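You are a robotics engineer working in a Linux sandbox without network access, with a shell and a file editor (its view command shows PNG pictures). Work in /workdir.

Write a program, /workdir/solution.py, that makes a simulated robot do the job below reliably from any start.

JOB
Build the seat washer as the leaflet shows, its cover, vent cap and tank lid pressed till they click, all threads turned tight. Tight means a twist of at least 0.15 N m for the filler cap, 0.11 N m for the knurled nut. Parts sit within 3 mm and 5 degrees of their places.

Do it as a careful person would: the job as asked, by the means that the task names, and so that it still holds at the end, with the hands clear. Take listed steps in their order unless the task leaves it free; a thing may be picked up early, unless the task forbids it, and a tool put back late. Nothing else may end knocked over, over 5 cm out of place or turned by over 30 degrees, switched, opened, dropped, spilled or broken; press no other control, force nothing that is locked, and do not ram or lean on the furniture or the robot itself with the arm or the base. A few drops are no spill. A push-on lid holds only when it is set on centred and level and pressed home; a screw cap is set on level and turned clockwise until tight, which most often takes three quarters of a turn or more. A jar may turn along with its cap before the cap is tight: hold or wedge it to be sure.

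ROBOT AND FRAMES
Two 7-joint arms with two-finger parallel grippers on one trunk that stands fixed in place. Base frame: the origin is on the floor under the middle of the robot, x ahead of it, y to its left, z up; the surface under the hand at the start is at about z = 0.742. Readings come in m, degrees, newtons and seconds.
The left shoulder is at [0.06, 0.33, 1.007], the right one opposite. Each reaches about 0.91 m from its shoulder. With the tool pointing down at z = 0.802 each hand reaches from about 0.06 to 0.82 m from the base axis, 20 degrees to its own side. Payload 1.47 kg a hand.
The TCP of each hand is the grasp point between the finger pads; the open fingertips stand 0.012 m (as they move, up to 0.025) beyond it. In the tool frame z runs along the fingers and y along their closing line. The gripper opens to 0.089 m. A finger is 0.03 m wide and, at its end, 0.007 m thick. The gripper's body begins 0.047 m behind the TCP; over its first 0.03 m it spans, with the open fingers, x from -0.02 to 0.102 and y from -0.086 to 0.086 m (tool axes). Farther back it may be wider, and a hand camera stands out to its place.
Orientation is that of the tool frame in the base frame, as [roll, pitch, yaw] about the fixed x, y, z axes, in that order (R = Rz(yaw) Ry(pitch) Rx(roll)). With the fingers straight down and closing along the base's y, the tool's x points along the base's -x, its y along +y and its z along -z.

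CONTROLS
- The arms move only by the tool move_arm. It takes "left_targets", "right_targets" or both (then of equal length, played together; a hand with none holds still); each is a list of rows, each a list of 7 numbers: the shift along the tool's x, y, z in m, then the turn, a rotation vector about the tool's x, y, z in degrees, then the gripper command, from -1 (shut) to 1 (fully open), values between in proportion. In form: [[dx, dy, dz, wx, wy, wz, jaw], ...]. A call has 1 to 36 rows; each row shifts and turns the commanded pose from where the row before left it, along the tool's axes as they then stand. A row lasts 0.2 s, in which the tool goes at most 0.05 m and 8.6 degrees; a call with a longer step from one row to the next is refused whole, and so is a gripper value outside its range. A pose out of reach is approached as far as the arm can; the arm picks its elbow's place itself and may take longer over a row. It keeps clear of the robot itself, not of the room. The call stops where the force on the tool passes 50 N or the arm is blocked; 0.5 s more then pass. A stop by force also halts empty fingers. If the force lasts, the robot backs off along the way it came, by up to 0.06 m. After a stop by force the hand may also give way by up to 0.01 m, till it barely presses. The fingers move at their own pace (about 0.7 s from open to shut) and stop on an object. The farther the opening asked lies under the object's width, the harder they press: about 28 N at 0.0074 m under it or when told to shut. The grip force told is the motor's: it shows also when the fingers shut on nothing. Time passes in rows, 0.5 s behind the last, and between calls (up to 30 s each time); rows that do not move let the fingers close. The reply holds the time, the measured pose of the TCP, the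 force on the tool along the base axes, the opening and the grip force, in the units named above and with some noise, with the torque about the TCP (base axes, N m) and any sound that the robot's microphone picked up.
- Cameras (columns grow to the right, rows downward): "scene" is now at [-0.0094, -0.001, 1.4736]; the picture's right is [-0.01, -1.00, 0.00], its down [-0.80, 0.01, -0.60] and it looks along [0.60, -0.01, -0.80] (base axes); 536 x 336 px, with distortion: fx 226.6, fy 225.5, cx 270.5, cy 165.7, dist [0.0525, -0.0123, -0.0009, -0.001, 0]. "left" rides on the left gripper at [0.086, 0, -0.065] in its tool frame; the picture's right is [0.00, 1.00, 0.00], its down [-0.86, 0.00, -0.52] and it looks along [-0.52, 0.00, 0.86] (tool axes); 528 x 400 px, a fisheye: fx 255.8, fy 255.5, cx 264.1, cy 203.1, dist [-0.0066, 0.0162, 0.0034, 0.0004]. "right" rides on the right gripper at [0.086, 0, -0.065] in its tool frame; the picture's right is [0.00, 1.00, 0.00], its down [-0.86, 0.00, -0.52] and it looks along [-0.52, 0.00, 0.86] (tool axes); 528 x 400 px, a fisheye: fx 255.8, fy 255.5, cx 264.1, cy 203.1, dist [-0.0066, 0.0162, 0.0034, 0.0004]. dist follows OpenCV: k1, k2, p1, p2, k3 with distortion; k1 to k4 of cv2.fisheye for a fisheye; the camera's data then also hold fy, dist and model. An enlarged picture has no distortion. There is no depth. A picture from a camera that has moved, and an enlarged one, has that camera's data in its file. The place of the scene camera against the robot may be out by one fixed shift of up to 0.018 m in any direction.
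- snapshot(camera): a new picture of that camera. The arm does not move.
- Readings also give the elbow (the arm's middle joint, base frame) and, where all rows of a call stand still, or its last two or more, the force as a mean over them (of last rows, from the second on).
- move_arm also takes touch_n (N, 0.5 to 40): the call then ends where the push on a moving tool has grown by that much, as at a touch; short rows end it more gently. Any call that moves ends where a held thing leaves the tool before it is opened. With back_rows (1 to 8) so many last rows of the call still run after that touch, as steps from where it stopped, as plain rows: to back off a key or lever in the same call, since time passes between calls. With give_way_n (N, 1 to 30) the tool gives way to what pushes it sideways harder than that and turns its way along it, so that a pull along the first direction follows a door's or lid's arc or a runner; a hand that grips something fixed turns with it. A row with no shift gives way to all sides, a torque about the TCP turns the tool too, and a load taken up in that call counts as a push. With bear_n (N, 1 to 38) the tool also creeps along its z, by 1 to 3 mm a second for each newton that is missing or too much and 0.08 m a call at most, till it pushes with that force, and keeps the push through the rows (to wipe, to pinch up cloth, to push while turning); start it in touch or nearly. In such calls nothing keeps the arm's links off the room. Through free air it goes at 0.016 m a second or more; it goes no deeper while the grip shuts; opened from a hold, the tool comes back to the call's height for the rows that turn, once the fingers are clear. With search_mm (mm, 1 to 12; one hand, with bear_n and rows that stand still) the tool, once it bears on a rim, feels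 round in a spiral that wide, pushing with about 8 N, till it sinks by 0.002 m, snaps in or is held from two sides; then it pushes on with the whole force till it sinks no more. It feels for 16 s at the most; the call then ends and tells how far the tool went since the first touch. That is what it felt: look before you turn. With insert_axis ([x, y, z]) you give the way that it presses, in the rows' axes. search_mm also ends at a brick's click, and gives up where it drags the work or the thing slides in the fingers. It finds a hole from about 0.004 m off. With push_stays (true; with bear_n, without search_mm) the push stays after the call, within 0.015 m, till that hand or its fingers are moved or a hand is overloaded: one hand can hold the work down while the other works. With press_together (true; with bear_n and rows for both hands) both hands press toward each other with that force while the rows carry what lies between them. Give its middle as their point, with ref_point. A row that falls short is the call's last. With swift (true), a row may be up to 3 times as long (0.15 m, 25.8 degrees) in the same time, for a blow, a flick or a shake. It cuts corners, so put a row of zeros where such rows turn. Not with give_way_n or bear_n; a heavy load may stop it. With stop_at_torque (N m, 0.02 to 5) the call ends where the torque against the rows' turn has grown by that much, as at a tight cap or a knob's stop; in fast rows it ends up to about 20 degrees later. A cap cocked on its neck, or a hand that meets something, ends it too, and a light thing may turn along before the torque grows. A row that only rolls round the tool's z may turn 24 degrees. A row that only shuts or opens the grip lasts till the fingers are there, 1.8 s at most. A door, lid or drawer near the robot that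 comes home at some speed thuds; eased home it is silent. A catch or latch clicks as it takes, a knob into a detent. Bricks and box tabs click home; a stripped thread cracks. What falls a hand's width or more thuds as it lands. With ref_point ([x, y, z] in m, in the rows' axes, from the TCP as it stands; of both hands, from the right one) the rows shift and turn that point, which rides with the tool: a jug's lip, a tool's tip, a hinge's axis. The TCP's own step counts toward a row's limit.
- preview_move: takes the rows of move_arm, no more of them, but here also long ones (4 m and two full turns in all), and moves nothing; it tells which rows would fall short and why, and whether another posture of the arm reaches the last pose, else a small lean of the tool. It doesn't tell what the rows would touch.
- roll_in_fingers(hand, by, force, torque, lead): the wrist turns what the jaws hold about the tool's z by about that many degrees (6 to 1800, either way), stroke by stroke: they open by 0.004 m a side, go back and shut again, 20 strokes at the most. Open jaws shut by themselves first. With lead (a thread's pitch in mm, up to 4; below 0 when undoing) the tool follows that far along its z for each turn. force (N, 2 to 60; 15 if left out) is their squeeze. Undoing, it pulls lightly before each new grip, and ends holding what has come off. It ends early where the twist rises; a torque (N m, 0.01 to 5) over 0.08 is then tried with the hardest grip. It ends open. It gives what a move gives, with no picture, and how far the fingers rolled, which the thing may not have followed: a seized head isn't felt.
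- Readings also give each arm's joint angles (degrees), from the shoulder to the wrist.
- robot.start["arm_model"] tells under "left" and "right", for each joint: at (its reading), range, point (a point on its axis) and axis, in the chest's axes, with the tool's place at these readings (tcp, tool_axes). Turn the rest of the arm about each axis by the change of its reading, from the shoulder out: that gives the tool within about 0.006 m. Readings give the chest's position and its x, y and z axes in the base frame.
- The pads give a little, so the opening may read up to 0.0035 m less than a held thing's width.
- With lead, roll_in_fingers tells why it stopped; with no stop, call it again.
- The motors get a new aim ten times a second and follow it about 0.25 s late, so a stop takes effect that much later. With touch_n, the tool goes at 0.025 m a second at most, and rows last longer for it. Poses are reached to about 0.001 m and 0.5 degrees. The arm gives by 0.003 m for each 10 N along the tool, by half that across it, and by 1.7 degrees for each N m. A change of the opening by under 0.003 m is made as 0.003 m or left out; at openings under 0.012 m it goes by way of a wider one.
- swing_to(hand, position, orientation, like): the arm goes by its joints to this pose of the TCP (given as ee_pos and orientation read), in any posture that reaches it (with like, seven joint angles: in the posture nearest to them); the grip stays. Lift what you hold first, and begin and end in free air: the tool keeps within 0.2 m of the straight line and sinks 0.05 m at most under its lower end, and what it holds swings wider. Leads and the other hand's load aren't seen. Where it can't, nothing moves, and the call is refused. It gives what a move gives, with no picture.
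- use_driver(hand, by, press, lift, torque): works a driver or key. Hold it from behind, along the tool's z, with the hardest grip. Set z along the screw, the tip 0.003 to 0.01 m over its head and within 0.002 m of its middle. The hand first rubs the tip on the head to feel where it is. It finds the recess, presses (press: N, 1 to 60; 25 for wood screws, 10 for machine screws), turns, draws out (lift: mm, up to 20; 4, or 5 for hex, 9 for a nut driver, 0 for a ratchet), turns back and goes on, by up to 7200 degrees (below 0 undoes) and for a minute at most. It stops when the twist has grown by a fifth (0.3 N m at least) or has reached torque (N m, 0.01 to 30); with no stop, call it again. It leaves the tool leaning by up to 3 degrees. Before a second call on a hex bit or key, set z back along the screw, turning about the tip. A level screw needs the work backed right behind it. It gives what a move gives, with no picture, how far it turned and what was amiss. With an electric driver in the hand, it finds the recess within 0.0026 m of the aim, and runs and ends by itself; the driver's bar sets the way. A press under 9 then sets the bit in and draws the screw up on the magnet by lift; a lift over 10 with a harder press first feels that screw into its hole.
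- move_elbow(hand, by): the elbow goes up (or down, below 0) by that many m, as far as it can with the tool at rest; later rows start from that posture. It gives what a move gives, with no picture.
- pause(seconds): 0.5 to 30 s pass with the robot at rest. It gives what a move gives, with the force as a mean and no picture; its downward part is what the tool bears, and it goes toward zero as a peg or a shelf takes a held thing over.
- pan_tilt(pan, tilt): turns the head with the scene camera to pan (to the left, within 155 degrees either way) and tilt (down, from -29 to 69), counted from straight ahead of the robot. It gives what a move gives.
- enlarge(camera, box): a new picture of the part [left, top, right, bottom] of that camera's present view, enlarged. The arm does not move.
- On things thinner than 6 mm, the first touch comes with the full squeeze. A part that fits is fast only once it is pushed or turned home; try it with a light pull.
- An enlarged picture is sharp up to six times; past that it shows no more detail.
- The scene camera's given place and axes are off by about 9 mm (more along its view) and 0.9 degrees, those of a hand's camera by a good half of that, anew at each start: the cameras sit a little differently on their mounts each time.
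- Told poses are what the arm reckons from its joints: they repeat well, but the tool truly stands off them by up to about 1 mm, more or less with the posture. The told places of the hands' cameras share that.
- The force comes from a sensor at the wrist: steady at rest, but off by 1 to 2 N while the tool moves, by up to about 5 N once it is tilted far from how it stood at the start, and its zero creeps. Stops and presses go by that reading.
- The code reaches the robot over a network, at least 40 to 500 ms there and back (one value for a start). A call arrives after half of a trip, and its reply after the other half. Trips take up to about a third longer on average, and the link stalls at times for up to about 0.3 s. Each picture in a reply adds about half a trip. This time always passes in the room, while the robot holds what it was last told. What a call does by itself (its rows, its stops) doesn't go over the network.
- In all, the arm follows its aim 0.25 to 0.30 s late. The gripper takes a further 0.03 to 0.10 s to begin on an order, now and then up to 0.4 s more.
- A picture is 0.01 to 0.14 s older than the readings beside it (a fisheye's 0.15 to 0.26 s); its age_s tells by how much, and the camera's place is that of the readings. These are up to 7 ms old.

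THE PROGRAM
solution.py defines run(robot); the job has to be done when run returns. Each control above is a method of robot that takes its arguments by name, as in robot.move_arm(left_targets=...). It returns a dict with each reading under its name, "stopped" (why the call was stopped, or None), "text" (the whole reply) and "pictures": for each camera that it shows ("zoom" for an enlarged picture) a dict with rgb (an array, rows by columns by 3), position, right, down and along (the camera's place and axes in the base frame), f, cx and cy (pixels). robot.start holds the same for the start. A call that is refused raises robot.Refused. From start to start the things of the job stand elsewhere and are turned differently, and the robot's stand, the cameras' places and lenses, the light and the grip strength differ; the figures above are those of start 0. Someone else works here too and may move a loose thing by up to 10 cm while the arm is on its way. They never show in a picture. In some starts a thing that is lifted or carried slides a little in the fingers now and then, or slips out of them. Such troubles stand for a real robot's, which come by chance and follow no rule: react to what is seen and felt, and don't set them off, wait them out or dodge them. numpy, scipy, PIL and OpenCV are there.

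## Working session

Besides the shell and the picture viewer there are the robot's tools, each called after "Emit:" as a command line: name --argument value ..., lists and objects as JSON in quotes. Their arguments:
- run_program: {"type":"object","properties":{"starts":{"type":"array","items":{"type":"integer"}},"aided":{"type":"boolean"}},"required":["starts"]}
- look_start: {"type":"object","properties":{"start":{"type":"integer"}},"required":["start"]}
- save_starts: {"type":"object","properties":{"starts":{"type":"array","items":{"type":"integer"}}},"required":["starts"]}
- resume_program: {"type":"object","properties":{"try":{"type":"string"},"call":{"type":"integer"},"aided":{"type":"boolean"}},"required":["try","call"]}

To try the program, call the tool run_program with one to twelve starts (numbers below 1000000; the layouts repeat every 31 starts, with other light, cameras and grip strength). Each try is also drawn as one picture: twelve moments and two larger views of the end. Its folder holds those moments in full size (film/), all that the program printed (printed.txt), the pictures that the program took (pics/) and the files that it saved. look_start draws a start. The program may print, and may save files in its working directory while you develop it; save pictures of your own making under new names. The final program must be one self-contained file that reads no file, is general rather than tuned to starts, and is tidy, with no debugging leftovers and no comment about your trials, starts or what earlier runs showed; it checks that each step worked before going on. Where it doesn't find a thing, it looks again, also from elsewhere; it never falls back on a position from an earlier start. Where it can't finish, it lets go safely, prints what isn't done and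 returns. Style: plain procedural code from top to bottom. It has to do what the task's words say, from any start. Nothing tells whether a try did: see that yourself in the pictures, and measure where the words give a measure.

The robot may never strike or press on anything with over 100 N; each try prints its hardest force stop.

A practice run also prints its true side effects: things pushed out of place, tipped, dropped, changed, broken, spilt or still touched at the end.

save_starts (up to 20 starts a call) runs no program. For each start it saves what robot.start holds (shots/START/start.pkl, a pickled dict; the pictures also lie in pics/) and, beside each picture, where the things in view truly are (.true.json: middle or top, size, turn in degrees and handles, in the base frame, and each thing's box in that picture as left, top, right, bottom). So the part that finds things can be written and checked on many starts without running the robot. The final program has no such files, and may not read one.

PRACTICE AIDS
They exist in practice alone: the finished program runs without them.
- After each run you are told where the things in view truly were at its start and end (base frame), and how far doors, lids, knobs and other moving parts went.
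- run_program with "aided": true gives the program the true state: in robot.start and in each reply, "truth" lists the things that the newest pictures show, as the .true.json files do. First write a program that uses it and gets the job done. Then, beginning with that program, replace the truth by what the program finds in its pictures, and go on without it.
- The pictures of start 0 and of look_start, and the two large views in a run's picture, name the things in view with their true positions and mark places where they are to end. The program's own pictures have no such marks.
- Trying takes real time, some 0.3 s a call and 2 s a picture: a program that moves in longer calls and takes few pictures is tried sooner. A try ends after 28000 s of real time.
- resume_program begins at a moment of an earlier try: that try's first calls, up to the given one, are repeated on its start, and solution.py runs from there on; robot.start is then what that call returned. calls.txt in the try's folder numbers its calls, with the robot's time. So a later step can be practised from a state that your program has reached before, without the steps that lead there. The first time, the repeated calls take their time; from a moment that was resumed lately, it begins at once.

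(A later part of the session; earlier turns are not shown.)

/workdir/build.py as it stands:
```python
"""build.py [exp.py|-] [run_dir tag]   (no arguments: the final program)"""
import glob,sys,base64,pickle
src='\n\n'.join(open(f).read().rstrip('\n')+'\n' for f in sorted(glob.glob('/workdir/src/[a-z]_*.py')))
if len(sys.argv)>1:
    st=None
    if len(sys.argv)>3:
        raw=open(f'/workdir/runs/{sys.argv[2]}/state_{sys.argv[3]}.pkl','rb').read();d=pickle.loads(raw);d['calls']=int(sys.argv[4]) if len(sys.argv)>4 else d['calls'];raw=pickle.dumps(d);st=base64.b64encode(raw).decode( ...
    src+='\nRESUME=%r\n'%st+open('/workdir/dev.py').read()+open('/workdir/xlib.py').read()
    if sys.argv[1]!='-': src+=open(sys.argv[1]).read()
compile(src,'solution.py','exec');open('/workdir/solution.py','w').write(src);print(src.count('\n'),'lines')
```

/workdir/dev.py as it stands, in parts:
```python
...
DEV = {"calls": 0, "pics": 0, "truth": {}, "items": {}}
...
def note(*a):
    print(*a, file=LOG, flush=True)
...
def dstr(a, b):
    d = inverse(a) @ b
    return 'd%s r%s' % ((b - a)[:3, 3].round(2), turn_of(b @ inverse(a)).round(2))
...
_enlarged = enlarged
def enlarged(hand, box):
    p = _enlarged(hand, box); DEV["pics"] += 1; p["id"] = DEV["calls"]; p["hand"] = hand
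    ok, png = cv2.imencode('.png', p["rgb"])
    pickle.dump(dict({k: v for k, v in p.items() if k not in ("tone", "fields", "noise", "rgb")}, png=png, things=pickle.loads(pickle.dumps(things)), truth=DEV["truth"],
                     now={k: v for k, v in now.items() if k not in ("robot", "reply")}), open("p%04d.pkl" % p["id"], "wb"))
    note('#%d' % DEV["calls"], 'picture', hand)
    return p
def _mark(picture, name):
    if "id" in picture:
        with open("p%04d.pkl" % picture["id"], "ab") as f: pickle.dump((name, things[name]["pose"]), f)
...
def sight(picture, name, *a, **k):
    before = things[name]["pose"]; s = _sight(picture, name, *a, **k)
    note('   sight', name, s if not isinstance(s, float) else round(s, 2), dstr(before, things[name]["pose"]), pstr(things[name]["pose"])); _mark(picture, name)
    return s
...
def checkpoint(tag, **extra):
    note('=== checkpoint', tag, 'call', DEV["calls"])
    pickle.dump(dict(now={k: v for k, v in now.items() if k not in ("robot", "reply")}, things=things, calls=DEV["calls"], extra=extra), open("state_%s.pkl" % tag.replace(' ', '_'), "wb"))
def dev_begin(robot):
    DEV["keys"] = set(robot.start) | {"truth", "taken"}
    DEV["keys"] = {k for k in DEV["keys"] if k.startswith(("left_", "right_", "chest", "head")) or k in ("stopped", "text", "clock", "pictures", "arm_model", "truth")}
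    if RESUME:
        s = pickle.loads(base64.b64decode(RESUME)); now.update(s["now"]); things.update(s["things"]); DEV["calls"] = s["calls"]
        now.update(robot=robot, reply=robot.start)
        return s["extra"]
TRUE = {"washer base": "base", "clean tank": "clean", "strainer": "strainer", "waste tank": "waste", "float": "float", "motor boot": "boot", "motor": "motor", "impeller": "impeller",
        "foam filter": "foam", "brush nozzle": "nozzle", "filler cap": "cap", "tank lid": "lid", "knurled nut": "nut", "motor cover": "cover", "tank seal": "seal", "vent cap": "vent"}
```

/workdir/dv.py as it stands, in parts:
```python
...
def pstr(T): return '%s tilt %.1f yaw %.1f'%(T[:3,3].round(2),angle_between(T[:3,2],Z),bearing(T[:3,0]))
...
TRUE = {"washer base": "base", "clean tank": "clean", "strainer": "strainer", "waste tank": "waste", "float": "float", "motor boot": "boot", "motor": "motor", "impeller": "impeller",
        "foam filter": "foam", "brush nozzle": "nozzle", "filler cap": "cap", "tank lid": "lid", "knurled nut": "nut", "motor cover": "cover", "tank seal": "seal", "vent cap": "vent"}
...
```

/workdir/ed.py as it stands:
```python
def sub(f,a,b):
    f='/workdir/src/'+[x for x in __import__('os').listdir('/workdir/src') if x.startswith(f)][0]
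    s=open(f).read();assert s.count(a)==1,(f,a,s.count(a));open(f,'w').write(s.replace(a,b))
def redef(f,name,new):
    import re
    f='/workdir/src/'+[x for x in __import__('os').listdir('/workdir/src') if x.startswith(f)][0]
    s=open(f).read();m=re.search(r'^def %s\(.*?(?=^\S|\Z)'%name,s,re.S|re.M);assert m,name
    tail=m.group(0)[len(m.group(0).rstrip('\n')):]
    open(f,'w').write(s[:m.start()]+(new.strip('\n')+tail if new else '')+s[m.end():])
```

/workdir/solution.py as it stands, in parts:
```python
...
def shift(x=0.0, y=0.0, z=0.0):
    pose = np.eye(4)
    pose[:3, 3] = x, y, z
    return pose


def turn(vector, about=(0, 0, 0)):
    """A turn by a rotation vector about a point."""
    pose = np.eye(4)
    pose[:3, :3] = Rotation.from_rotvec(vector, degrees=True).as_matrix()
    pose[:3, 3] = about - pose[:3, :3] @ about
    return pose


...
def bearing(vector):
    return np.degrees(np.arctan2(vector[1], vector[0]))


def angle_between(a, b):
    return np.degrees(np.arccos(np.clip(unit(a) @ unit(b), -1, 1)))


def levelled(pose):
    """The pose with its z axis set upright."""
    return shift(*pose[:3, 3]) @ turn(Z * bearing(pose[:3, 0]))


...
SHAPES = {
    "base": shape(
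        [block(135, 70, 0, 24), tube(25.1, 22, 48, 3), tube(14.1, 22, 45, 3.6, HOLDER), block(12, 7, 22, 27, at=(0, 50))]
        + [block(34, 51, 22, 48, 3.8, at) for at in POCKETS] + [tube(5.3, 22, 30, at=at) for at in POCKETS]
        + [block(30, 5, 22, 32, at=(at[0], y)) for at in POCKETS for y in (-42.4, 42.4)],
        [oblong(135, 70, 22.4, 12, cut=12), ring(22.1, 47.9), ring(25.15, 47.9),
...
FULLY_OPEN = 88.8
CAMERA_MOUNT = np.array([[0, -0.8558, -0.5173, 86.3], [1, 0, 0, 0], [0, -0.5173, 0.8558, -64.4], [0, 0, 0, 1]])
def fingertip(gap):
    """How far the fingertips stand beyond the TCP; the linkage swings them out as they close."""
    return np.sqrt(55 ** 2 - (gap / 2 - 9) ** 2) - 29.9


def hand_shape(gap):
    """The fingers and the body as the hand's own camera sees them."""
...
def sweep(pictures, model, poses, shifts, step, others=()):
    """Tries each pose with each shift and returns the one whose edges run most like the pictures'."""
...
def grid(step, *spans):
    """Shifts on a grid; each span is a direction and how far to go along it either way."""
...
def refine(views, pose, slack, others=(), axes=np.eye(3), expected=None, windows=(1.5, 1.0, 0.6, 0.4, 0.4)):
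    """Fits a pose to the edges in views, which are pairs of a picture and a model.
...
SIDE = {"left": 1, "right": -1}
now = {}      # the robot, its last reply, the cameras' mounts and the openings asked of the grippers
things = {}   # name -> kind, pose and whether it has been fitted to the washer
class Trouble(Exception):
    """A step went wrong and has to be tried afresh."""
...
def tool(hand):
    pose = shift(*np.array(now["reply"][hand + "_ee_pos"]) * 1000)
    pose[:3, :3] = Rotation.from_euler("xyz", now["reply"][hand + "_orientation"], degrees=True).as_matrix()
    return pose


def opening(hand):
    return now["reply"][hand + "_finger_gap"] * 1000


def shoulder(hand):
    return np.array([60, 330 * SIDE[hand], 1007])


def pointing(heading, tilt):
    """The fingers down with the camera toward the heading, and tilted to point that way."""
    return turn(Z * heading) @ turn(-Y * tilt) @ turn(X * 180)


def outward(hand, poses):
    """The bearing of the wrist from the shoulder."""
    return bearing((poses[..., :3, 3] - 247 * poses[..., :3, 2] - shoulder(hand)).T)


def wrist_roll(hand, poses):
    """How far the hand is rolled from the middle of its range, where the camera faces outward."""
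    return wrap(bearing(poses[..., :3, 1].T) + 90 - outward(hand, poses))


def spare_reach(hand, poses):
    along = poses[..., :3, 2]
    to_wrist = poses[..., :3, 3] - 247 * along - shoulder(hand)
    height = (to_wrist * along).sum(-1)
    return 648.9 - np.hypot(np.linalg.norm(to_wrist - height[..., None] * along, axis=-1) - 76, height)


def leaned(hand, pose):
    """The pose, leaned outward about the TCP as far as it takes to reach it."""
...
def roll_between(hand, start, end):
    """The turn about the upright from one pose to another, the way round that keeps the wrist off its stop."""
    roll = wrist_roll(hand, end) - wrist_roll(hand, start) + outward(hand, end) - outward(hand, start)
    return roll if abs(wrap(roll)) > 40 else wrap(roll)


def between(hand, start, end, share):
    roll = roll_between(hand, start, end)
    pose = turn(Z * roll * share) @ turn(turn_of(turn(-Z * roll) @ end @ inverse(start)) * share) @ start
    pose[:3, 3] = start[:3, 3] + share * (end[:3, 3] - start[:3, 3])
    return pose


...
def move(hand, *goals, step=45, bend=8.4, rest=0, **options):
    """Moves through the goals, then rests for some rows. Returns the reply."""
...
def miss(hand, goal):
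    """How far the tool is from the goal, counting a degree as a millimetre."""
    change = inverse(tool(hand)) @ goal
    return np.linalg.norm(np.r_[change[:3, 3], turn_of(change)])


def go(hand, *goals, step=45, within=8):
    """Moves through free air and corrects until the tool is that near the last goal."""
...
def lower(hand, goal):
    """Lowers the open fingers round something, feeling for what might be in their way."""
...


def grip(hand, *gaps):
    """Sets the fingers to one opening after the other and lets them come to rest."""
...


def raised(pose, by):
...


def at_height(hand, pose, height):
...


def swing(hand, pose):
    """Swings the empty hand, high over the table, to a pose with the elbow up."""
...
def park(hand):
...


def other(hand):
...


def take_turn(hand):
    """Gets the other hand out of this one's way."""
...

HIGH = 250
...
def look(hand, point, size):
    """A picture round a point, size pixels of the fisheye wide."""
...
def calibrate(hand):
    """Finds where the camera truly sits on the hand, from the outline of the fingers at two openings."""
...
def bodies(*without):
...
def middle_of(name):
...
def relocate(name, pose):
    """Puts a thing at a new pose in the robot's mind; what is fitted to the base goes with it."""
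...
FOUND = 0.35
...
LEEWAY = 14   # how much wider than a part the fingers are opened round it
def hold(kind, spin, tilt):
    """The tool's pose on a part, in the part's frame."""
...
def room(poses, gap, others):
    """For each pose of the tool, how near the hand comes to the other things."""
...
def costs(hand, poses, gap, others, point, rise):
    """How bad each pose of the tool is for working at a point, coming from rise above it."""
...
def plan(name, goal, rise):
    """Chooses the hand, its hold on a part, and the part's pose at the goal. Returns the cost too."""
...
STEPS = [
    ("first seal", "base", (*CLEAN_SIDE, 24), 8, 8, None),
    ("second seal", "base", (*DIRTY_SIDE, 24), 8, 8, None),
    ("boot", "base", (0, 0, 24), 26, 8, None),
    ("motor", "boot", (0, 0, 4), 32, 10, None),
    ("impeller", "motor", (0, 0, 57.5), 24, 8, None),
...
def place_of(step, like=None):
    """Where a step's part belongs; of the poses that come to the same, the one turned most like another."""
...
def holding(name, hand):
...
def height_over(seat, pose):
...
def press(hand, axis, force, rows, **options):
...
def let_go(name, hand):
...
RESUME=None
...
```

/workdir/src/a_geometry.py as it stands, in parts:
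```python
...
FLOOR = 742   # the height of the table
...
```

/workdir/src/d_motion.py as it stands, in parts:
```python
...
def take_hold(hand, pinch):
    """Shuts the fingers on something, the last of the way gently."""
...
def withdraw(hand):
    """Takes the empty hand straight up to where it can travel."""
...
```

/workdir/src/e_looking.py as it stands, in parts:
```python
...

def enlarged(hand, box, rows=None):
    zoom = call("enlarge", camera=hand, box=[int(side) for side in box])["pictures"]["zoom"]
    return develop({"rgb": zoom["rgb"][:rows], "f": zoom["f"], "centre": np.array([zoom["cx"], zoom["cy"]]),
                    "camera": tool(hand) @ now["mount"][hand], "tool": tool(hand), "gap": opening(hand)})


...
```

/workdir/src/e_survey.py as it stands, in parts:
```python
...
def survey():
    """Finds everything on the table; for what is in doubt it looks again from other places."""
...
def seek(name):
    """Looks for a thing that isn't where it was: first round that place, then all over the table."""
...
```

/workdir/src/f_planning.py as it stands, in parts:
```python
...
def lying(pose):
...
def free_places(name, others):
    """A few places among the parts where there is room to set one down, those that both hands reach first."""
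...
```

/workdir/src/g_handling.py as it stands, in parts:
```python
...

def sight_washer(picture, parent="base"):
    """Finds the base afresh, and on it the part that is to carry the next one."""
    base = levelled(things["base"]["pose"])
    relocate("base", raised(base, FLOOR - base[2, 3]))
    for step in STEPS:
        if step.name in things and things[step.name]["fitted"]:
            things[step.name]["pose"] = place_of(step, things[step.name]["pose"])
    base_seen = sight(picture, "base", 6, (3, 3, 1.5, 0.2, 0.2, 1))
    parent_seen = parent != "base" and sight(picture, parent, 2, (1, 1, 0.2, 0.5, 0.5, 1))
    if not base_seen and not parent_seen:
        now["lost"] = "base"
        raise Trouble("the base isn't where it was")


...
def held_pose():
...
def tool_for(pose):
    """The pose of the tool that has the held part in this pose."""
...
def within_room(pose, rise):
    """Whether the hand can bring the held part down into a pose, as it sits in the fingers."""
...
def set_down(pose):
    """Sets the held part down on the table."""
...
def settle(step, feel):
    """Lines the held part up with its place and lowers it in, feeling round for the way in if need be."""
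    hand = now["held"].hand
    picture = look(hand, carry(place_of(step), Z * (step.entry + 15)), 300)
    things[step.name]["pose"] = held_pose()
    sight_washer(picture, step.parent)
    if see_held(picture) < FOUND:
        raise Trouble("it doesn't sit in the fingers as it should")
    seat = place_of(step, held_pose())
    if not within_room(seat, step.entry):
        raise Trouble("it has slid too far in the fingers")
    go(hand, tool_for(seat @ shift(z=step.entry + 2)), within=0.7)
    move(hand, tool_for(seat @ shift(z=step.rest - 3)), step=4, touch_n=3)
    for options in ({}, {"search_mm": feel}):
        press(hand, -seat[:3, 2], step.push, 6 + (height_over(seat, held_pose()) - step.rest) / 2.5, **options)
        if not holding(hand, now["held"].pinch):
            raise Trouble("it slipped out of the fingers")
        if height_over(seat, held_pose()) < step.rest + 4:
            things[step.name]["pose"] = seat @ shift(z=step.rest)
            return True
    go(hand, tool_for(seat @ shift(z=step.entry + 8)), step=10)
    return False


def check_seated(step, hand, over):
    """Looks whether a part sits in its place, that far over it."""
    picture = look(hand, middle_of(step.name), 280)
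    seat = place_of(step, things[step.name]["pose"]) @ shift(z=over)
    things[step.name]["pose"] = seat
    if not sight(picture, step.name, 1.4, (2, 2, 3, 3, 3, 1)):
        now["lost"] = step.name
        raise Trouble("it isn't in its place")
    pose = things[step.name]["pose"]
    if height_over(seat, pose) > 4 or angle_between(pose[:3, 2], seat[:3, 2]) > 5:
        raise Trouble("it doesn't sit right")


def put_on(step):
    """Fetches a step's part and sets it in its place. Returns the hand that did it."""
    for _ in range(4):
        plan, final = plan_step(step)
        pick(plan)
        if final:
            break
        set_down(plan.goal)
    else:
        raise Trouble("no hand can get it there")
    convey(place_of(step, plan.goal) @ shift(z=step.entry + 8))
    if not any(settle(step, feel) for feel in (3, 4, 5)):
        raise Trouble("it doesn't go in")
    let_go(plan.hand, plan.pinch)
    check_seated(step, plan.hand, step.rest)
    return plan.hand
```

```bash
cd /workdir && python3 - <<'E'
exec(open('/workdir/ed.py').read())
redef('g_h','sight_washer','''
def sight_washer(picture, parent):
    """Finds the base afresh, and on it the part that carries the next one. Returns whether either was seen."""
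    base = levelled(things["base"]["pose"])
    relocate("base", raised(base, FLOOR - base[2, 3]))
    for step in STEPS:
        if step.name in things and things[step.name]["fitted"]:
            things[step.name]["pose"] = place_of(step, things[step.name]["pose"])
    base_seen = sight(picture, "base", 6, (3, 3, 1.5, 0.2, 0.2, 1))
    parent_seen = parent != "base" and sight(picture, parent, 2, (1, 1, 0.2, 0.5, 0.5, 1))
    return base_seen or parent_seen
''')
sub('g_h','''    sight_washer(picture, step.parent)
    if see_held''','''    if not sight_washer(picture, step.parent):
        now["lost"] = "base"
        raise Trouble("the base isn't where it was")
    if see_held''')
sub('g_h','''    go(hand, tool_for(seat @ shift(z=step.entry + 2)), within=0.7)
''','''    go(hand, tool_for(seat @ shift(z=step.entry + 2)), within=0.7)
    now["heard"] = ""
''')
redef('g_h','check_seated','''
def check_seated(step, hand, highest):
    """Looks whether a part sits level in its place, no higher over it than that."""
    name, model = step.name, SHAPES[things[step.name]["kind"]]
    picture = look(hand, middle_of(name), 300)
    sight_washer(picture, step.parent)
    seat = place_of(step, things[name]["pose"])
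    shifts = grid(0.7, (X, 0.7), (Y, 0.7), (Z, min(step.entry, 22) / 2 + 3))
    _, pose = sweep([picture], model, [seat @ shift(z=min(step.entry, 22) / 2)], shifts, 0.7, bodies(name))
    pose, share, _ = refine([(picture, model)], pose, (0.7, 0.7, 2, 2, 2, 1), bodies(name))
    if DEBUG: note('   seated', name, round(share, 2), dstr(seat, pose))
    if share < FOUND:
        now["lost"] = name
        raise Trouble("it isn't in its place")
    things[name]["pose"] = pose
    if height_over(seat, pose) > highest + 3.5 or angle_between(pose[:3, 2], seat[:3, 2]) > 5:
        raise Trouble("it doesn't sit right")
''')
sub('g_h','''    """Fetches a step's part and sets it in its place. Returns the hand that did it."""''','''    """Fetches a step's part and sets it in its place."""''')
sub('g_h','''    check_seated(step, plan.hand, step.rest)
    return plan.hand
''','''    check_seated(step, plan.hand, step.rest)
    things[step.name]["fitted"] = True
''')
E
cat > src/h_threads.py <<'E'
# ---------------------------------------------------------------- making parts fast

# For each part that clicks: the opening of the fingers whose tips press on it, and the height at which they do.
CLICKS = {"cover": (42, 104), "vent": (30, 22), "lid": (4, 27.6)}
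# For each thread: its pitch, and the twist to turn it to, which lies well over the one asked for.
THREADS = {"nut": (1.0, 0.15), "cap": (3.0, 0.21)}


def come_over(step, hand, pose, rise, gap):
    """Brings the hand over a pose in the frame of a fitted part, and looks where that part is exactly."""
    goal = leaned(hand, raised(things[step.name]["pose"] @ pose, rise))
    if np.linalg.norm((tool(hand) - goal)[:2, 3]) > 30 or angle_between(tool(hand)[:3, 2], goal[:3, 2]) > 15:
        swing(hand, at_height(hand, goal, HIGH))
    go(hand, goal)
    grip(hand, gap)
    check_seated(step, hand, step.rest)


def click(step):
    """Presses a part home with the fingertips."""
    name, (gap, top) = step.name, CLICKS[step.name]
    presses = np.array([shift(z=top) @ pointing(spin, tilt) @ shift(np.clip(3.5 * tilt, -14, 14), 0, -fingertip(gap))
                        for spin in range(0, 360, 15) for tilt in range(-16, 17, 4)])
    poses = things[name]["pose"] @ presses
    cost = {hand: costs(hand, poses, gap, bodies(name), poses[0, :3, 3], 30, 4) + [miss(hand, pose) / 60 for pose in poses]
            for hand in SIDE}
    hand = min(SIDE, key=lambda hand: cost[hand].min())
    if not np.isfinite(cost[hand].min()):
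        raise Trouble("no hand can press it")
    chosen = presses[cost[hand].argmin()]
    take_turn(hand)
    come_over(step, hand, chosen, 30, gap)
    on_it = things[name]["pose"] @ chosen
    go(hand, raised(on_it, 6), step=12, within=1)
    if not move(hand, raised(on_it, -7), step=2, touch_n=4)["stopped"]:
        raise Trouble("the fingertips missed it")
    for force in (22, 30, 38):
        press(hand, -Z, force, 8)
        if "snap" in now["heard"]:
            break
    go(hand, raised(on_it, 30), step=12)
    if "snap" not in now["heard"]:
        raise Trouble("it doesn't click")
    grip(hand, 60)
    check_seated(step, hand, 0)


def strokes_for(name, hand, others, most):
    """The longest clockwise run of holds, 10 degrees apart, in which the hand can turn a part where it sits."""
    pose, pinch, best = things[name]["pose"], PINCHES[name][0], []
    facing = outward(hand, pose @ hold(pinch, 0, 0)) - bearing(pose[:3, 0])
    for tilt in range(0, 21, 4):
        holds = np.array([hold(pinch, facing + roll, tilt) for roll in range(140, -141, -10)])
        good = (spare_reach(hand, raised(pose @ holds, 8)) > 5) & (room(pose @ holds, pinch.width + 8, others) > 1)
        for first in sorted(range(len(good)), key=lambda k: abs(k + most / 2 - len(good) / 2)):
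            count = np.argmin(np.r_[good[first:first + most], False])
            if count > len(best) + 1:
                best = holds[first:first + count]
    return best


def arc(hand, name, end):
    """Poses that lead the hand round a part's axis to the end pose."""
    middle, start = things[name]["pose"], tool(hand)
    roll = roll_between(hand, start, end)
    unrolled = turn(-middle[:3, 2] * roll, middle[:3, 3]) @ end
    shares = np.linspace(0, 1, int(abs(roll) / 19.5) + 2)[1:]
    return [turn(middle[:3, 2] * roll * k, middle[:3, 3]) @ between(hand, start, unrolled, k) for k in shares]


def come_round(step, hand, holds):
    """Brings the open fingers down round a part that sits on its thread."""
    if len(holds) < 4:
        raise Trouble("there is no room to turn it")
    come_over(step, hand, holds[0], 30, PINCHES[step.name][0].width + 8)
    pose = things[step.name]["pose"] @ holds[0]
    go(hand, leaned(hand, raised(pose, 22)), step=12, within=1)
    lower(hand, pose)


def stroke(step, hand, holds, **options):
    """Rolls back round a part, grips it, turns it through the holds and lets go.

    Returns after how many degrees the turn was stopped, if it was.
    """
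    name, pinch = step.name, PINCHES[step.name][0]
    start = things[name]["pose"]
    move(hand, *arc(hand, name, start @ holds[0]), bend=21, rest=2, swift=True)
    go(hand, start @ holds[0], within=1.2)
    grip(hand, pinch.width - pinch.squeeze)
    if not holding(hand, pinch):
        raise Trouble("the fingers missed it")
    lead = np.clip(height_over(place_of(step), start), 0, THREADS[name][0] * (len(holds) - 1) / 36)
    stopped = move(hand, *arc(hand, name, start @ shift(z=-lead) @ holds[-1]), **options)["stopped"]
    turned = abs(roll_between(hand, start @ holds[0], tool(hand)))
    things[name]["pose"] = start @ shift(z=-min(lead, THREADS[name][0] * turned / 360))
    grip(hand, pinch.width + 8)
    return turned if stopped else None


def steady_motor(hand):
    """Pinches the impeller from the side with the other hand, so that the motor can't turn along with the nut.

    Returns the holds in which this hand can turn the nut beside it.
    """
    helper, impeller, pinch = other(hand), things["impeller"]["pose"], PINCHES["impeller"][0]
    toward = bearing(shoulder(helper) - impeller[:3, 3]) - bearing(impeller[:3, 0])
    best = (-np.inf, None, [])
    for aside in range(-60, 61, 10):
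        for tilt in (50, 55, 60):
            pose = impeller @ shift(z=4) @ pointing(toward + aside, -tilt) @ shift(12.5, 0, 7 - fingertip(pinch.width))
            free = room(np.array([raised(pose, by) for by in (0, 30, 60)]), pinch.width + LEEWAY, bodies("impeller", "nut")).min()
            if free > 2:
                holds = strokes_for("nut", hand, bodies("nut") + [(hand_shape(pinch.width), pose)], 6)
                merit = 3 * len(holds) - 40 / free - abs(aside) / 20 - abs(tilt - 55) / 5
                if merit > best[0]:
                    best = (merit, pose, holds)
    _, pose, holds = best
    if len(holds) < 4:
        raise Trouble("there is no room to hold the motor")
    take_turn(helper)
    swing(helper, raised(pose, 170))
    grip(helper, pinch.width + LEEWAY)
    go(helper, raised(pose, 35), within=1)
    lower(helper, pose)
    take_hold(helper, pinch)
    return holds


def screw(step):
    """Turns a part that rests on the start of its thread down until it is tight."""
    name, pinch, (pitch, torque) = step.name, PINCHES[step.name][0], THREADS[step.name]
    hand = max(SIDE, key=lambda hand: spare_reach(hand, place_of(step) @ hold(pinch, 0, 0)))
    take_turn(hand)
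    holds = strokes_for(name, hand, bodies(name), 29 if name == "nut" else 14)
    come_round(step, hand, holds)
    if name == "nut":
        turns = np.clip(height_over(place_of(step), things[name]["pose"]) + 2, 0, step.rest + 1) / pitch
        for _ in range(int(np.ceil(turns * 36 / (len(holds) - 1)))):
            stroke(step, hand, holds, bend=21, rest=1, swift=True)
        let_go(hand, pinch)
        holds = steady_motor(hand)
        come_round(step, hand, holds)
    before = None
    for _ in range(40):
        stop = stroke(step, hand, holds, bend=4, stop_at_torque=torque)
        if before is not None and stop is not None and stop < 30:
            break
        before = stop
    else:
        raise Trouble("it doesn't get tight")
    let_go(hand, pinch)
    check_seated(step, hand, 0)
    if name == "nut":
        park(hand)
        let_go(other(hand), PINCHES["impeller"][0])
E
cat > src/i_main.py <<'E'
# ---------------------------------------------------------------- the job

def clear_hands():
    """Puts down what is held and takes both hands up."""
    held = now["held"]
    if held and holding(held.hand, held.pinch):
        places = [shift(*place) @ turn(Z * bearing(held_pose()[:3, 0])) for place in free_places(held.name, bodies(held.name))]
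        on_table = lying(held.start) or held.start[2, 3] < FLOOR + 8
        set_down(next((pose for pose in [held.start] * int(on_table) + places if within_room(pose, 30)), held.start))
    elif held:
        things[held.name]["pose"] = shift(*held_pose()[:2, 3], FLOOR)
        now.update(held=None, lost=held.name)
    for hand in sorted(SIDE, key=lambda hand: -tool(hand)[2, 3]):
        if now["reply"][hand + "_grasp_force"] > 0.5:
            grip(hand, opening(hand) + 10)
        withdraw(hand)


def fit(step):
    """Does one step of the leaflet, starting it afresh when something goes wrong."""
    for attempt in range(7):
        try:
            clear_hands()
            for name in (now["lost"], None if step.name in things else step.name):
                if name:
                    seek(name)
            now["lost"] = None
            if not things[step.name]["fitted"]:
                put_on(step)
            if step.fastening == "click":
                click(step)
            if step.fastening == "thread":
                screw(step)
            return
        except (Trouble, now["robot"].Refused) as trouble:
            print(f"{step.name}: {trouble}")
    raise Trouble(f"the {step.name} can't be fitted")


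def run(robot):
    things.clear()
    now.update(robot=robot, reply=robot.start, mount={}, asked=dict.fromkeys(SIDE, FULLY_OPEN), held=None, lost=None, heard="")
    to_do = list(STEPS)
    try:
        for hand in SIDE:
            calibrate(hand)
        survey()
        while to_do:
            fit(to_do[0])
            to_do.pop(0)
    except (Trouble, robot.Refused) as trouble:
        print(f"Giving up: {trouble}.")
    try:
        clear_hands()
        for hand in SIDE:
            park(hand)
    except (Trouble, robot.Refused) as trouble:
        print(f"The hands aren't parked: {trouble}.")
    print("Not done: " + ", ".join(step.name for step in to_do) if to_do else "The seat washer is built.")
E
python3 - <<'E'
s=open('/workdir/dev.py').read()
s=s.replace('def enlarged(hand, box):\n    p = _enlarged(hand, box);','def enlarged(hand, box, rows=None):\n    p = _enlarged(hand, box, rows);')
s=s.replace('''now={k: v for k, v in now.items() if k not in ("robot", "reply")}), open''','''now=plain_now()), open''').replace('''now={k: v for k, v in now.items() if k not in ("robot", "reply")}, things''','''now=plain_now(), things''')
s=s.replace('def _mark(','''def plain_now():
    d = {k: v for k, v in now.items() if k not in ("robot", "reply")}
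    if d.get("held"): d["held"] = tuple(tuple(x) if isinstance(x, tuple) else x for x in d["held"])
    return d
def _mark(''')
s=s.replace('''        now.update(robot=robot, reply=robot.start)
''','''        now.update(robot=robot, reply=robot.start)
        if now["held"]: now["held"] = Plan(*now["held"])._replace(pinch=Pinch(*now["held"][3]))
''')
s+='''
DEBUG = True
def true_of(kind, near):
    c = [t for t in DEV["truth"] if TRUE.get(t["name"]) == kind]
    return min(c, key=lambda t: np.linalg.norm(np.array(t["centre"]) * 1000 - near)) if c else None
def true_note(name):
    t = true_of(things[name]["kind"], middle_of(name))
    if t: note('      true-minus-mine', name, (np.array(t["centre"]) * 1000 - middle_of(name)).round(1), 'true', t["centre"], 'tilt', t["tilt"], 'yaw', t["yaw"])
def _wrap(fname, before=None, after=None):
    f = globals()[fname]
    def g(*a, **k):
        if before: before(*a, **k)
        r = f(*a, **k)
        if after: after(r, *a, **k)
        return r
    globals()[fname] = g
def _plan_note(r, step):
    p, final = r
    note('PLAN', p.name, 'final' if final else 'RELAY', '%.0f' % p.cost, p.hand, 'pinch', p.pinch.width, 'tilt %.0f' % angle_between(p.hold[:3, 2], -Z), 'from', p.start[:3, 3].round(), 'roll %.0f' % wrist_roll(p.hand, p.start @ p.hold), 'to', p.goal[:3, 3].round(), 'roll %.0f' % wrist_roll(p.hand, p.goal @ p.hold))
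_wrap('plan_step', after=_plan_note)
_wrap('fit', before=lambda step: checkpoint(step.name, first=STEPS.index(step)))
_wrap('search', after=lambda r, P, kind, *a: note('   search', kind, len(P), '%.2f' % r[0], '' if r[1] is None else pstr(r[1])))
_wrap('see_held', after=lambda r, p: true_note(now["held"].name))
_wrap('sight_loose', after=lambda r, p, name: true_note(name))
_wrap('check_seated', after=lambda r, step, *a: true_note(step.name))
_wrap('press', after=lambda r, *a, **k: now["held"] and note('   pressed', now["held"].name, [dstr(place_of(s, held_pose()), held_pose()) for s in STEPS if s.name == now["held"].name]))
_wrap('stroke', after=lambda r, *a, **k: note('   stroke', r))
_wrap('calibrate', after=lambda r, h: note('mount', h, dstr(CAMERA_MOUNT, now["mount"][h])))
_print = print
def print(*a):
    _print(*a); note('!!!', *a)
_run = run
def run(robot):
    extra = dev_begin(robot)
    if not RESUME: return _run(robot)
    for step in STEPS[extra["first"]:LAST]: fit(step)
    clear_hands()
LAST = 99
'''
open('/workdir/dev.py','w').write(s)
s=open('/workdir/build.py').read().replace("+open('/workdir/xlib.py').read()","")
s=s.replace("compile(src","else:\n    src=''.join(l for l in src.splitlines(True) if 'if DEBUG:' not in l)\ncompile(src")
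open('/workdir/build.py','w').write(s)
E
echo "DEBUG=False" >> dv.py; python3 build.py - ; python3 -m pyflakes solution.py 2>&1 | head; python3 - <<'E'
import re,ast,builtins
src=open('/workdir/solution.py').read();t=ast.parse(src)
names={n.id for n in ast.walk(t) if isinstance(n,ast.Name) and isinstance(n.ctx,ast.Load)}
defd={n.id for n in ast.walk(t) if isinstance(n,ast.Name) and isinstance(n.ctx,ast.Store)}|{n.name for n in ast.walk(t) if isinstance(n,(ast.FunctionDef,ast.ClassDef,ast.ExceptHandler))}|{a.arg for n in ast.walk(t) if isinstance(n,ast.arguments) for a in n.args+[n.vararg,n.kwarg] if a}|{(a.asname or a.name) for n in ast.walk(t) if isinstance(n,(ast.Import,ast.ImportFrom)) for a in n.names}
print(names-defd-set(dir(builtins)))
E
```

```text
1612 lines
python3.13: No module named pyflakes
{'within'}
```

Emit:
run_program --starts '[1,3,5,9]' --aided true

```text
start 1: the program crashed; ended at 2 s after 1 calls; force stops 0; side effects: none; picture: runs/027_start1/film.png
truly, at the start (base frame, m): washer base middle [0.703, -0.045, 0.766], turned -93.0 degrees; tank seal middle [0.696, -0.26, 0.746], turned -46.0 degrees; tank seal middle [0.673, 0.212, 0.746], turned -150.0 degrees; clean tank middle [0.774, 0.243, 0.799], turned -34.0 degrees; strainer middle [0.492, 0.095, 0.753], turned -175.0 degrees; waste tank middle [0.794, -0.286, 0.79], turned -12.0 degrees; float middle [0.543, -0.001, 0.751], turned 13.0 degrees; motor boot middle [0.6, 0.252, 0.76], turned -29.0 degrees; motor middle [0.522, 0.21, 0.782], turned -3.0 degrees; impeller middle [0.555, 0.132, 0.748], turned 80.0 degrees; foam filter middle [0.461, -0.373, 0.751], turned 125.0 degrees; brush nozzle middle [0.642, -0.233, 0.786], turned -100.0 degrees;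 filler cap middle [0.743, 0.143, 0.754], turned -9.0 degrees; tank lid middle [0.655, -0.342, 0.756], turned -114.0 degrees; knurled nut middle [0.586, 0.05, 0.748], turned -87.0 degrees; motor cover middle [0.506, -0.13, 0.771], turned -52.0 degrees
truly, at the end (base frame, m): washer base middle [0.703, -0.045, 0.766], turned -93.0 degrees; tank seal middle [0.696, -0.26, 0.746], turned -46.0 degrees; tank seal middle [0.673, 0.212, 0.746], turned -150.0 degrees; clean tank middle [0.774, 0.243, 0.799], turned -34.0 degrees; strainer middle [0.492, 0.095, 0.753], turned -175.0 degrees; waste tank middle [0.794, -0.286, 0.79], turned -12.0 degrees; float middle [0.543, -0.001, 0.751], turned 13.0 degrees; motor boot middle [0.6, 0.252, 0.76], turned -29.0 degrees; motor middle [0.522, 0.21, 0.782], turned -3.0 degrees; impeller middle [0.555, 0.132, 0.748], turned 80.0 degrees; foam filter middle [0.461, -0.373, 0.751], turned 125.0 degrees; brush nozzle middle [0.642, -0.233, 0.786], turned -100.0 degrees; filler cap middle [0.743, 0.143, 0.754], turned -9.0 degrees; tank lid middle [0.655, -0.342, 0.756], turned -114.0 degrees; knurled nut middle [0.586, 0.05, 0.748], turned -87.0 degrees; motor cover middle [0.506, -0.13, 0.771], turned -52.0 degrees
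Traceback (most recent call last):
  File "solution.py", line 1609, in run
    if not RESUME: return _run(robot)
                          ~~~~^^^^^^^
  File "solution.py", line 1492, in run
    calibrate(hand)
    ~~~~~~~~~^^^^^^
  File "solution.py", line 1587, in g
    r = f(*a, **k)
  File "solution.py", line 650, in calibrate
    grip(hand, gap)
    ~~~~^^^^^^^^^^^
  File "solution.py", line 570, in grip
    call("move_arm", **{hand + "_targets": rows + [row(hand)]})
    ~~~~^^^^^^^^^^^^^^^^^^^^^^^^^^^^^^^^^^^^^^^^^^^^^^^^^^^^^^^
  File "solution.py", line 1533, in call
    note('#%d' % DEV["calls"], '%.0fs' % r["clock"], control[:5], h[0].upper(), len(k.get(h + "_targets", "")), opts or '', (np.array(r[h + "_ee_pos"]) * 1000).round(1).tolist(),
    ~~~~^^^^^^^^^^^^^^^^^^^^^^^^^^^^^^^^^^^^^^^^^^^^^^^^^^^^^^^^^^^^^^^^^^^^^^^^^^^^^^^^^^^^^^^^^^^^^^^^^^^^^^^^^^^^^^^^^^^^^^^^^^^^^^^^^^^^^^^^^^^^^^^^^^^^^^^^^^^^^^^^^^^^^^^^^^
  File "solution.py", line 1515, in note
    print(*a, file=LOG, flush=True)
    ~~~~~^^^^^^^^^^^^^^^^^^^^^^^^^^
TypeError: print() got an unexpected keyword argument 'file'

start 3: the program crashed; ended at 2 s after 1 calls; force stops 0; side effects: none; picture: runs/027_start3/film.png
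truly, at the start (base frame, m): washer base middle [0.722, -0.151, 0.766], turned -95.0 degrees; tank seal middle [0.642, 0.134, 0.746], turned -84.0 degrees; tank seal middle [0.81, 0.121, 0.746], turned 17.0 degrees; clean tank middle [0.724, 0.127, 0.799], turned -84.0 degrees; strainer middle [0.584, -0.131, 0.753], turned 23.0 degrees; waste tank middle [0.801, -0.376, 0.79], turned -72.0 degrees; float middle [0.45, -0.314, 0.751], turned -61.0 degrees; motor boot middle [0.508, 0.085, 0.76], turned 18.0 degrees; motor middle [0.487, 0.001, 0.782], turned -47.0 degrees; impeller middle [0.492, -0.19, 0.748], turned 69.0 degrees; foam filter middle [0.542, -0.274, 0.751], turned -167.0 degrees; brush nozzle middle [0.548, -0.377, 0.786], turned -134.0 degrees; filler cap middle [0.788, 0.047, 0.754], turned -26.0 degrees; tank lid middle [0.634, -0.374, 0.756], turned -165.0 degrees; knurled nut middle [0.698, 0.028, 0.748], turned 121.0 degrees; motor cover middle [0.49, -0.098, 0.771], turned 166.0 degrees
truly, at the end (base frame, m): washer base middle [0.722, -0.151, 0.766], turned -95.0 degrees; tank seal middle [0.642, 0.134, 0.746], turned -84.0 degrees; tank seal middle [0.81, 0.121, 0.746], turned 17.0 degrees; clean tank middle [0.724, 0.127, 0.799], turned -84.0 degrees; strainer middle [0.584, -0.131, 0.753], turned 23.0 degrees; waste tank middle [0.801, -0.376, 0.79], turned -72.0 degrees; float middle [0.45, -0.314, 0.751], turned -61.0 degrees; motor boot middle [0.508, 0.085, 0.76], turned 18.0 degrees; motor middle [0.487, 0.001, 0.782], turned -47.0 degrees; impeller middle [0.492, -0.19, 0.748], turned 69.0 degrees; foam filter middle [0.542, -0.274, 0.751], turned -167.0 degrees; brush nozzle middle [0.548, -0.377, 0.786], turned -134.0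 degrees; filler cap middle [0.788, 0.047, 0.754], turned -26.0 degrees; tank lid middle [0.634, -0.374, 0.756], turned -165.0 degrees; knurled nut middle [0.698, 0.028, 0.748], turned 121.0 degrees; motor cover middle [0.49, -0.098, 0.771], turned 166.0 degrees
Traceback (most recent call last):
  File "solution.py", line 1609, in run
    if not RESUME: return _run(robot)
                          ~~~~^^^^^^^
  File "solution.py", line 1492, in run
    calibrate(hand)
    ~~~~~~~~~^^^^^^
  File "solution.py", line 1587, in g
    r = f(*a, **k)
  File "solution.py", line 650, in calibrate
    grip(hand, gap)
    ~~~~^^^^^^^^^^^
  File "solution.py", line 570, in grip
    call("move_arm", **{hand + "_targets": rows + [row(hand)]})
    ~~~~^^^^^^^^^^^^^^^^^^^^^^^^^^^^^^^^^^^^^^^^^^^^^^^^^^^^^^^
  File "solution.py", line 1533, in call
    note('#%d' % DEV["calls"], '%.0fs' % r["clock"], control[:5], h[0].upper(), len(k.get(h + "_targets", "")), opts or '', (np.array(r[h + "_ee_pos"]) * 1000).round(1).tolist(),
    ~~~~^^^^^^^^^^^^^^^^^^^^^^^^^^^^^^^^^^^^^^^^^^^^^^^^^^^^^^^^^^^^^^^^^^^^^^^^^^^^^^^^^^^^^^^^^^^^^^^^^^^^^^^^^^^^^^^^^^^^^^^^^^^^^^^^^^^^^^^^^^^^^^^^^^^^^^^^^^^^^^^^^^^^^^^^^^
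  File "solution.py", line 1515, in note
    print(*a, file=LOG, flush=True)
    ~~~~~^^^^^^^^^^^^^^^^^^^^^^^^^^
TypeError: print() got an unexpected keyword argument 'file'

start 5: the program crashed; ended at 2 s after 1 calls; force stops 0; side effects: none; picture: runs/027_start5/film.png
truly, at the start (base frame, m): washer base middle [0.688, -0.182, 0.766], turned -4.0 degrees; tank seal middle [0.549, 0.045, 0.746], turned 57.0 degrees; tank seal middle [0.665, 0.199, 0.746], turned 1.0 degrees; clean tank middle [0.618, 0.049, 0.799], turned -4.0 degrees; strainer middle [0.695, 0.012, 0.753], turned -21.0 degrees; waste tank middle [0.809, -0.367, 0.79], turned -177.0 degrees; float middle [0.48, -0.353, 0.751], turned -175.0 degrees; motor boot middle [0.518, 0.121, 0.76], turned 157.0 degrees; motor middle [0.495, 0.007, 0.782], turned -174.0 degrees; impeller middle [0.488, -0.061, 0.748], turned -146.0 degrees; foam filter middle [0.486, -0.142, 0.751], turned -69.0 degrees; brush nozzle middle [0.75, -0.04, 0.786], turned 83.0 degrees; filler cap middle [0.759, 0.098, 0.754], turned -156.0 degrees; tank lid middle [0.664, -0.385, 0.756], turned 11.0 degrees; knurled nut middle [0.754, 0.16, 0.748], turned -29.0 degrees; motor cover middle [0.536, -0.412, 0.771], turned -7.0 degrees
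truly, at the end (base frame, m): washer base middle [0.688, -0.182, 0.766], turned -4.0 degrees; tank seal middle [0.549, 0.045, 0.746], turned 57.0 degrees; tank seal middle [0.665, 0.199, 0.746], turned 1.0 degrees; clean tank middle [0.618, 0.049, 0.799], turned -4.0 degrees; strainer middle [0.695, 0.012, 0.753], turned -21.0 degrees; waste tank middle [0.809, -0.367, 0.79], turned -177.0 degrees; float middle [0.48, -0.353, 0.751], turned -175.0 degrees; motor boot middle [0.518, 0.121, 0.76], turned 157.0 degrees; motor middle [0.495, 0.007, 0.782], turned -174.0 degrees; impeller middle [0.488, -0.061, 0.748], turned -146.0 degrees; foam filter middle [0.486, -0.142, 0.751], turned -69.0 degrees; brush nozzle middle [0.75, -0.04, 0.786], turned 83.0 degrees; filler cap middle [0.759, 0.098, 0.754], turned -156.0 degrees; tank lid middle [0.664, -0.385, 0.756], turned 11.0 degrees; knurled nut middle [0.754, 0.16, 0.748], turned -29.0 degrees; motor cover middle [0.536, -0.412, 0.771], turned -7.0 degrees
Traceback (most recent call last):
  File "solution.py", line 1609, in run
    if not RESUME: return _run(robot)
                          ~~~~^^^^^^^
  File "solution.py", line 1492, in run
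    calibrate(hand)
    ~~~~~~~~~^^^^^^
  File "solution.py", line 1587, in g
    r = f(*a, **k)
  File "solution.py", line 650, in calibrate
    grip(hand, gap)
    ~~~~^^^^^^^^^^^
  File "solution.py", line 570, in grip
    call("move_arm", **{hand + "_targets": rows + [row(hand)]})
    ~~~~^^^^^^^^^^^^^^^^^^^^^^^^^^^^^^^^^^^^^^^^^^^^^^^^^^^^^^^
  File "solution.py", line 1533, in call
    note('#%d' % DEV["calls"], '%.0fs' % r["clock"], control[:5], h[0].upper(), len(k.get(h + "_targets", "")), opts or '', (np.array(r[h + "_ee_pos"]) * 1000).round(1).tolist(),
    ~~~~^^^^^^^^^^^^^^^^^^^^^^^^^^^^^^^^^^^^^^^^^^^^^^^^^^^^^^^^^^^^^^^^^^^^^^^^^^^^^^^^^^^^^^^^^^^^^^^^^^^^^^^^^^^^^^^^^^^^^^^^^^^^^^^^^^^^^^^^^^^^^^^^^^^^^^^^^^^^^^^^^^^^^^^^^^
  File "solution.py", line 1515, in note
    print(*a, file=LOG, flush=True)
    ~~~~~^^^^^^^^^^^^^^^^^^^^^^^^^^
TypeError: print() got an unexpected keyword argument 'file'

start 9: the program crashed; ended at 2 s after 1 calls; force stops 0; side effects: none; picture: runs/027_start9/film.png
truly, at the start (base frame, m): washer base middle [0.683, 0.057, 0.766], turned -89.0 degrees; tank seal middle [0.763, 0.334, 0.746], turned -25.0 degrees; tank seal middle [0.469, 0.214, 0.746], turned -154.0 degrees; clean tank middle [0.678, 0.329, 0.799], turned -83.0 degrees; strainer middle [0.796, 0.204, 0.753], turned 27.0 degrees; waste tank middle [0.74, -0.205, 0.79], turned 180.0 degrees; float middle [0.494, -0.133, 0.751], turned 13.0 degrees; motor boot middle [0.491, 0.083, 0.76], turned 174.0 degrees; motor middle [0.589, 0.343, 0.782], turned -83.0 degrees; impeller middle [0.816, 0.012, 0.748], turned 99.0 degrees; foam filter middle [0.57, -0.124, 0.751], turned -106.0 degrees; brush nozzle middle [0.807, -0.129,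 0.786], turned -67.0 degrees; filler cap middle [0.659, 0.248, 0.754], turned 44.0 degrees; tank lid middle [0.645, -0.261, 0.756], turned 12.0 degrees; knurled nut middle [0.571, 0.177, 0.748], turned 34.0 degrees; motor cover middle [0.524, -0.009, 0.771], turned -15.0 degrees
truly, at the end (base frame, m): washer base middle [0.683, 0.057, 0.766], turned -89.0 degrees; tank seal middle [0.763, 0.334, 0.746], turned -25.0 degrees; tank seal middle [0.469, 0.214, 0.746], turned -154.0 degrees; clean tank middle [0.678, 0.329, 0.799], turned -83.0 degrees; strainer middle [0.796, 0.204, 0.753], turned 27.0 degrees; waste tank middle [0.74, -0.205, 0.79], turned 180.0 degrees; float middle [0.494, -0.133, 0.751], turned 13.0 degrees; motor boot middle [0.491, 0.083, 0.76], turned 174.0 degrees; motor middle [0.589, 0.343, 0.782], turned -83.0 degrees; impeller middle [0.816, 0.012, 0.748], turned 99.0 degrees; foam filter middle [0.57, -0.124, 0.751], turned -106.0 degrees; brush nozzle middle [0.807, -0.129, 0.786], turned -67.0 degrees; filler cap middle [0.659, 0.248, 0.754], turned 44.0 degrees; tank lid middle [0.645, -0.261, 0.756], turned 12.0 degrees; knurled nut middle [0.571, 0.177, 0.748], turned 34.0 degrees; motor cover middle [0.524, -0.009, 0.771], turned -15.0 degrees
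Traceback (most recent call last):
  File "solution.py", line 1609, in run
    if not RESUME: return _run(robot)
                          ~~~~^^^^^^^
  File "solution.py", line 1492, in run
    calibrate(hand)
    ~~~~~~~~~^^^^^^
  File "solution.py", line 1587, in g
    r = f(*a, **k)
  File "solution.py", line 650, in calibrate
    grip(hand, gap)
    ~~~~^^^^^^^^^^^
  File "solution.py", line 570, in grip
    call("move_arm", **{hand + "_targets": rows + [row(hand)]})
    ~~~~^^^^^^^^^^^^^^^^^^^^^^^^^^^^^^^^^^^^^^^^^^^^^^^^^^^^^^^
  File "solution.py", line 1533, in call
    note('#%d' % DEV["calls"], '%.0fs' % r["clock"], control[:5], h[0].upper(), len(k.get(h + "_targets", "")), opts or '', (np.array(r[h + "_ee_pos"]) * 1000).round(1).tolist(),
    ~~~~^^^^^^^^^^^^^^^^^^^^^^^^^^^^^^^^^^^^^^^^^^^^^^^^^^^^^^^^^^^^^^^^^^^^^^^^^^^^^^^^^^^^^^^^^^^^^^^^^^^^^^^^^^^^^^^^^^^^^^^^^^^^^^^^^^^^^^^^^^^^^^^^^^^^^^^^^^^^^^^^^^^^^^^^^^
  File "solution.py", line 1515, in note
    print(*a, file=LOG, flush=True)
    ~~~~~^^^^^^^^^^^^^^^^^^^^^^^^^^
TypeError: print() got an unexpected keyword argument 'file'
```

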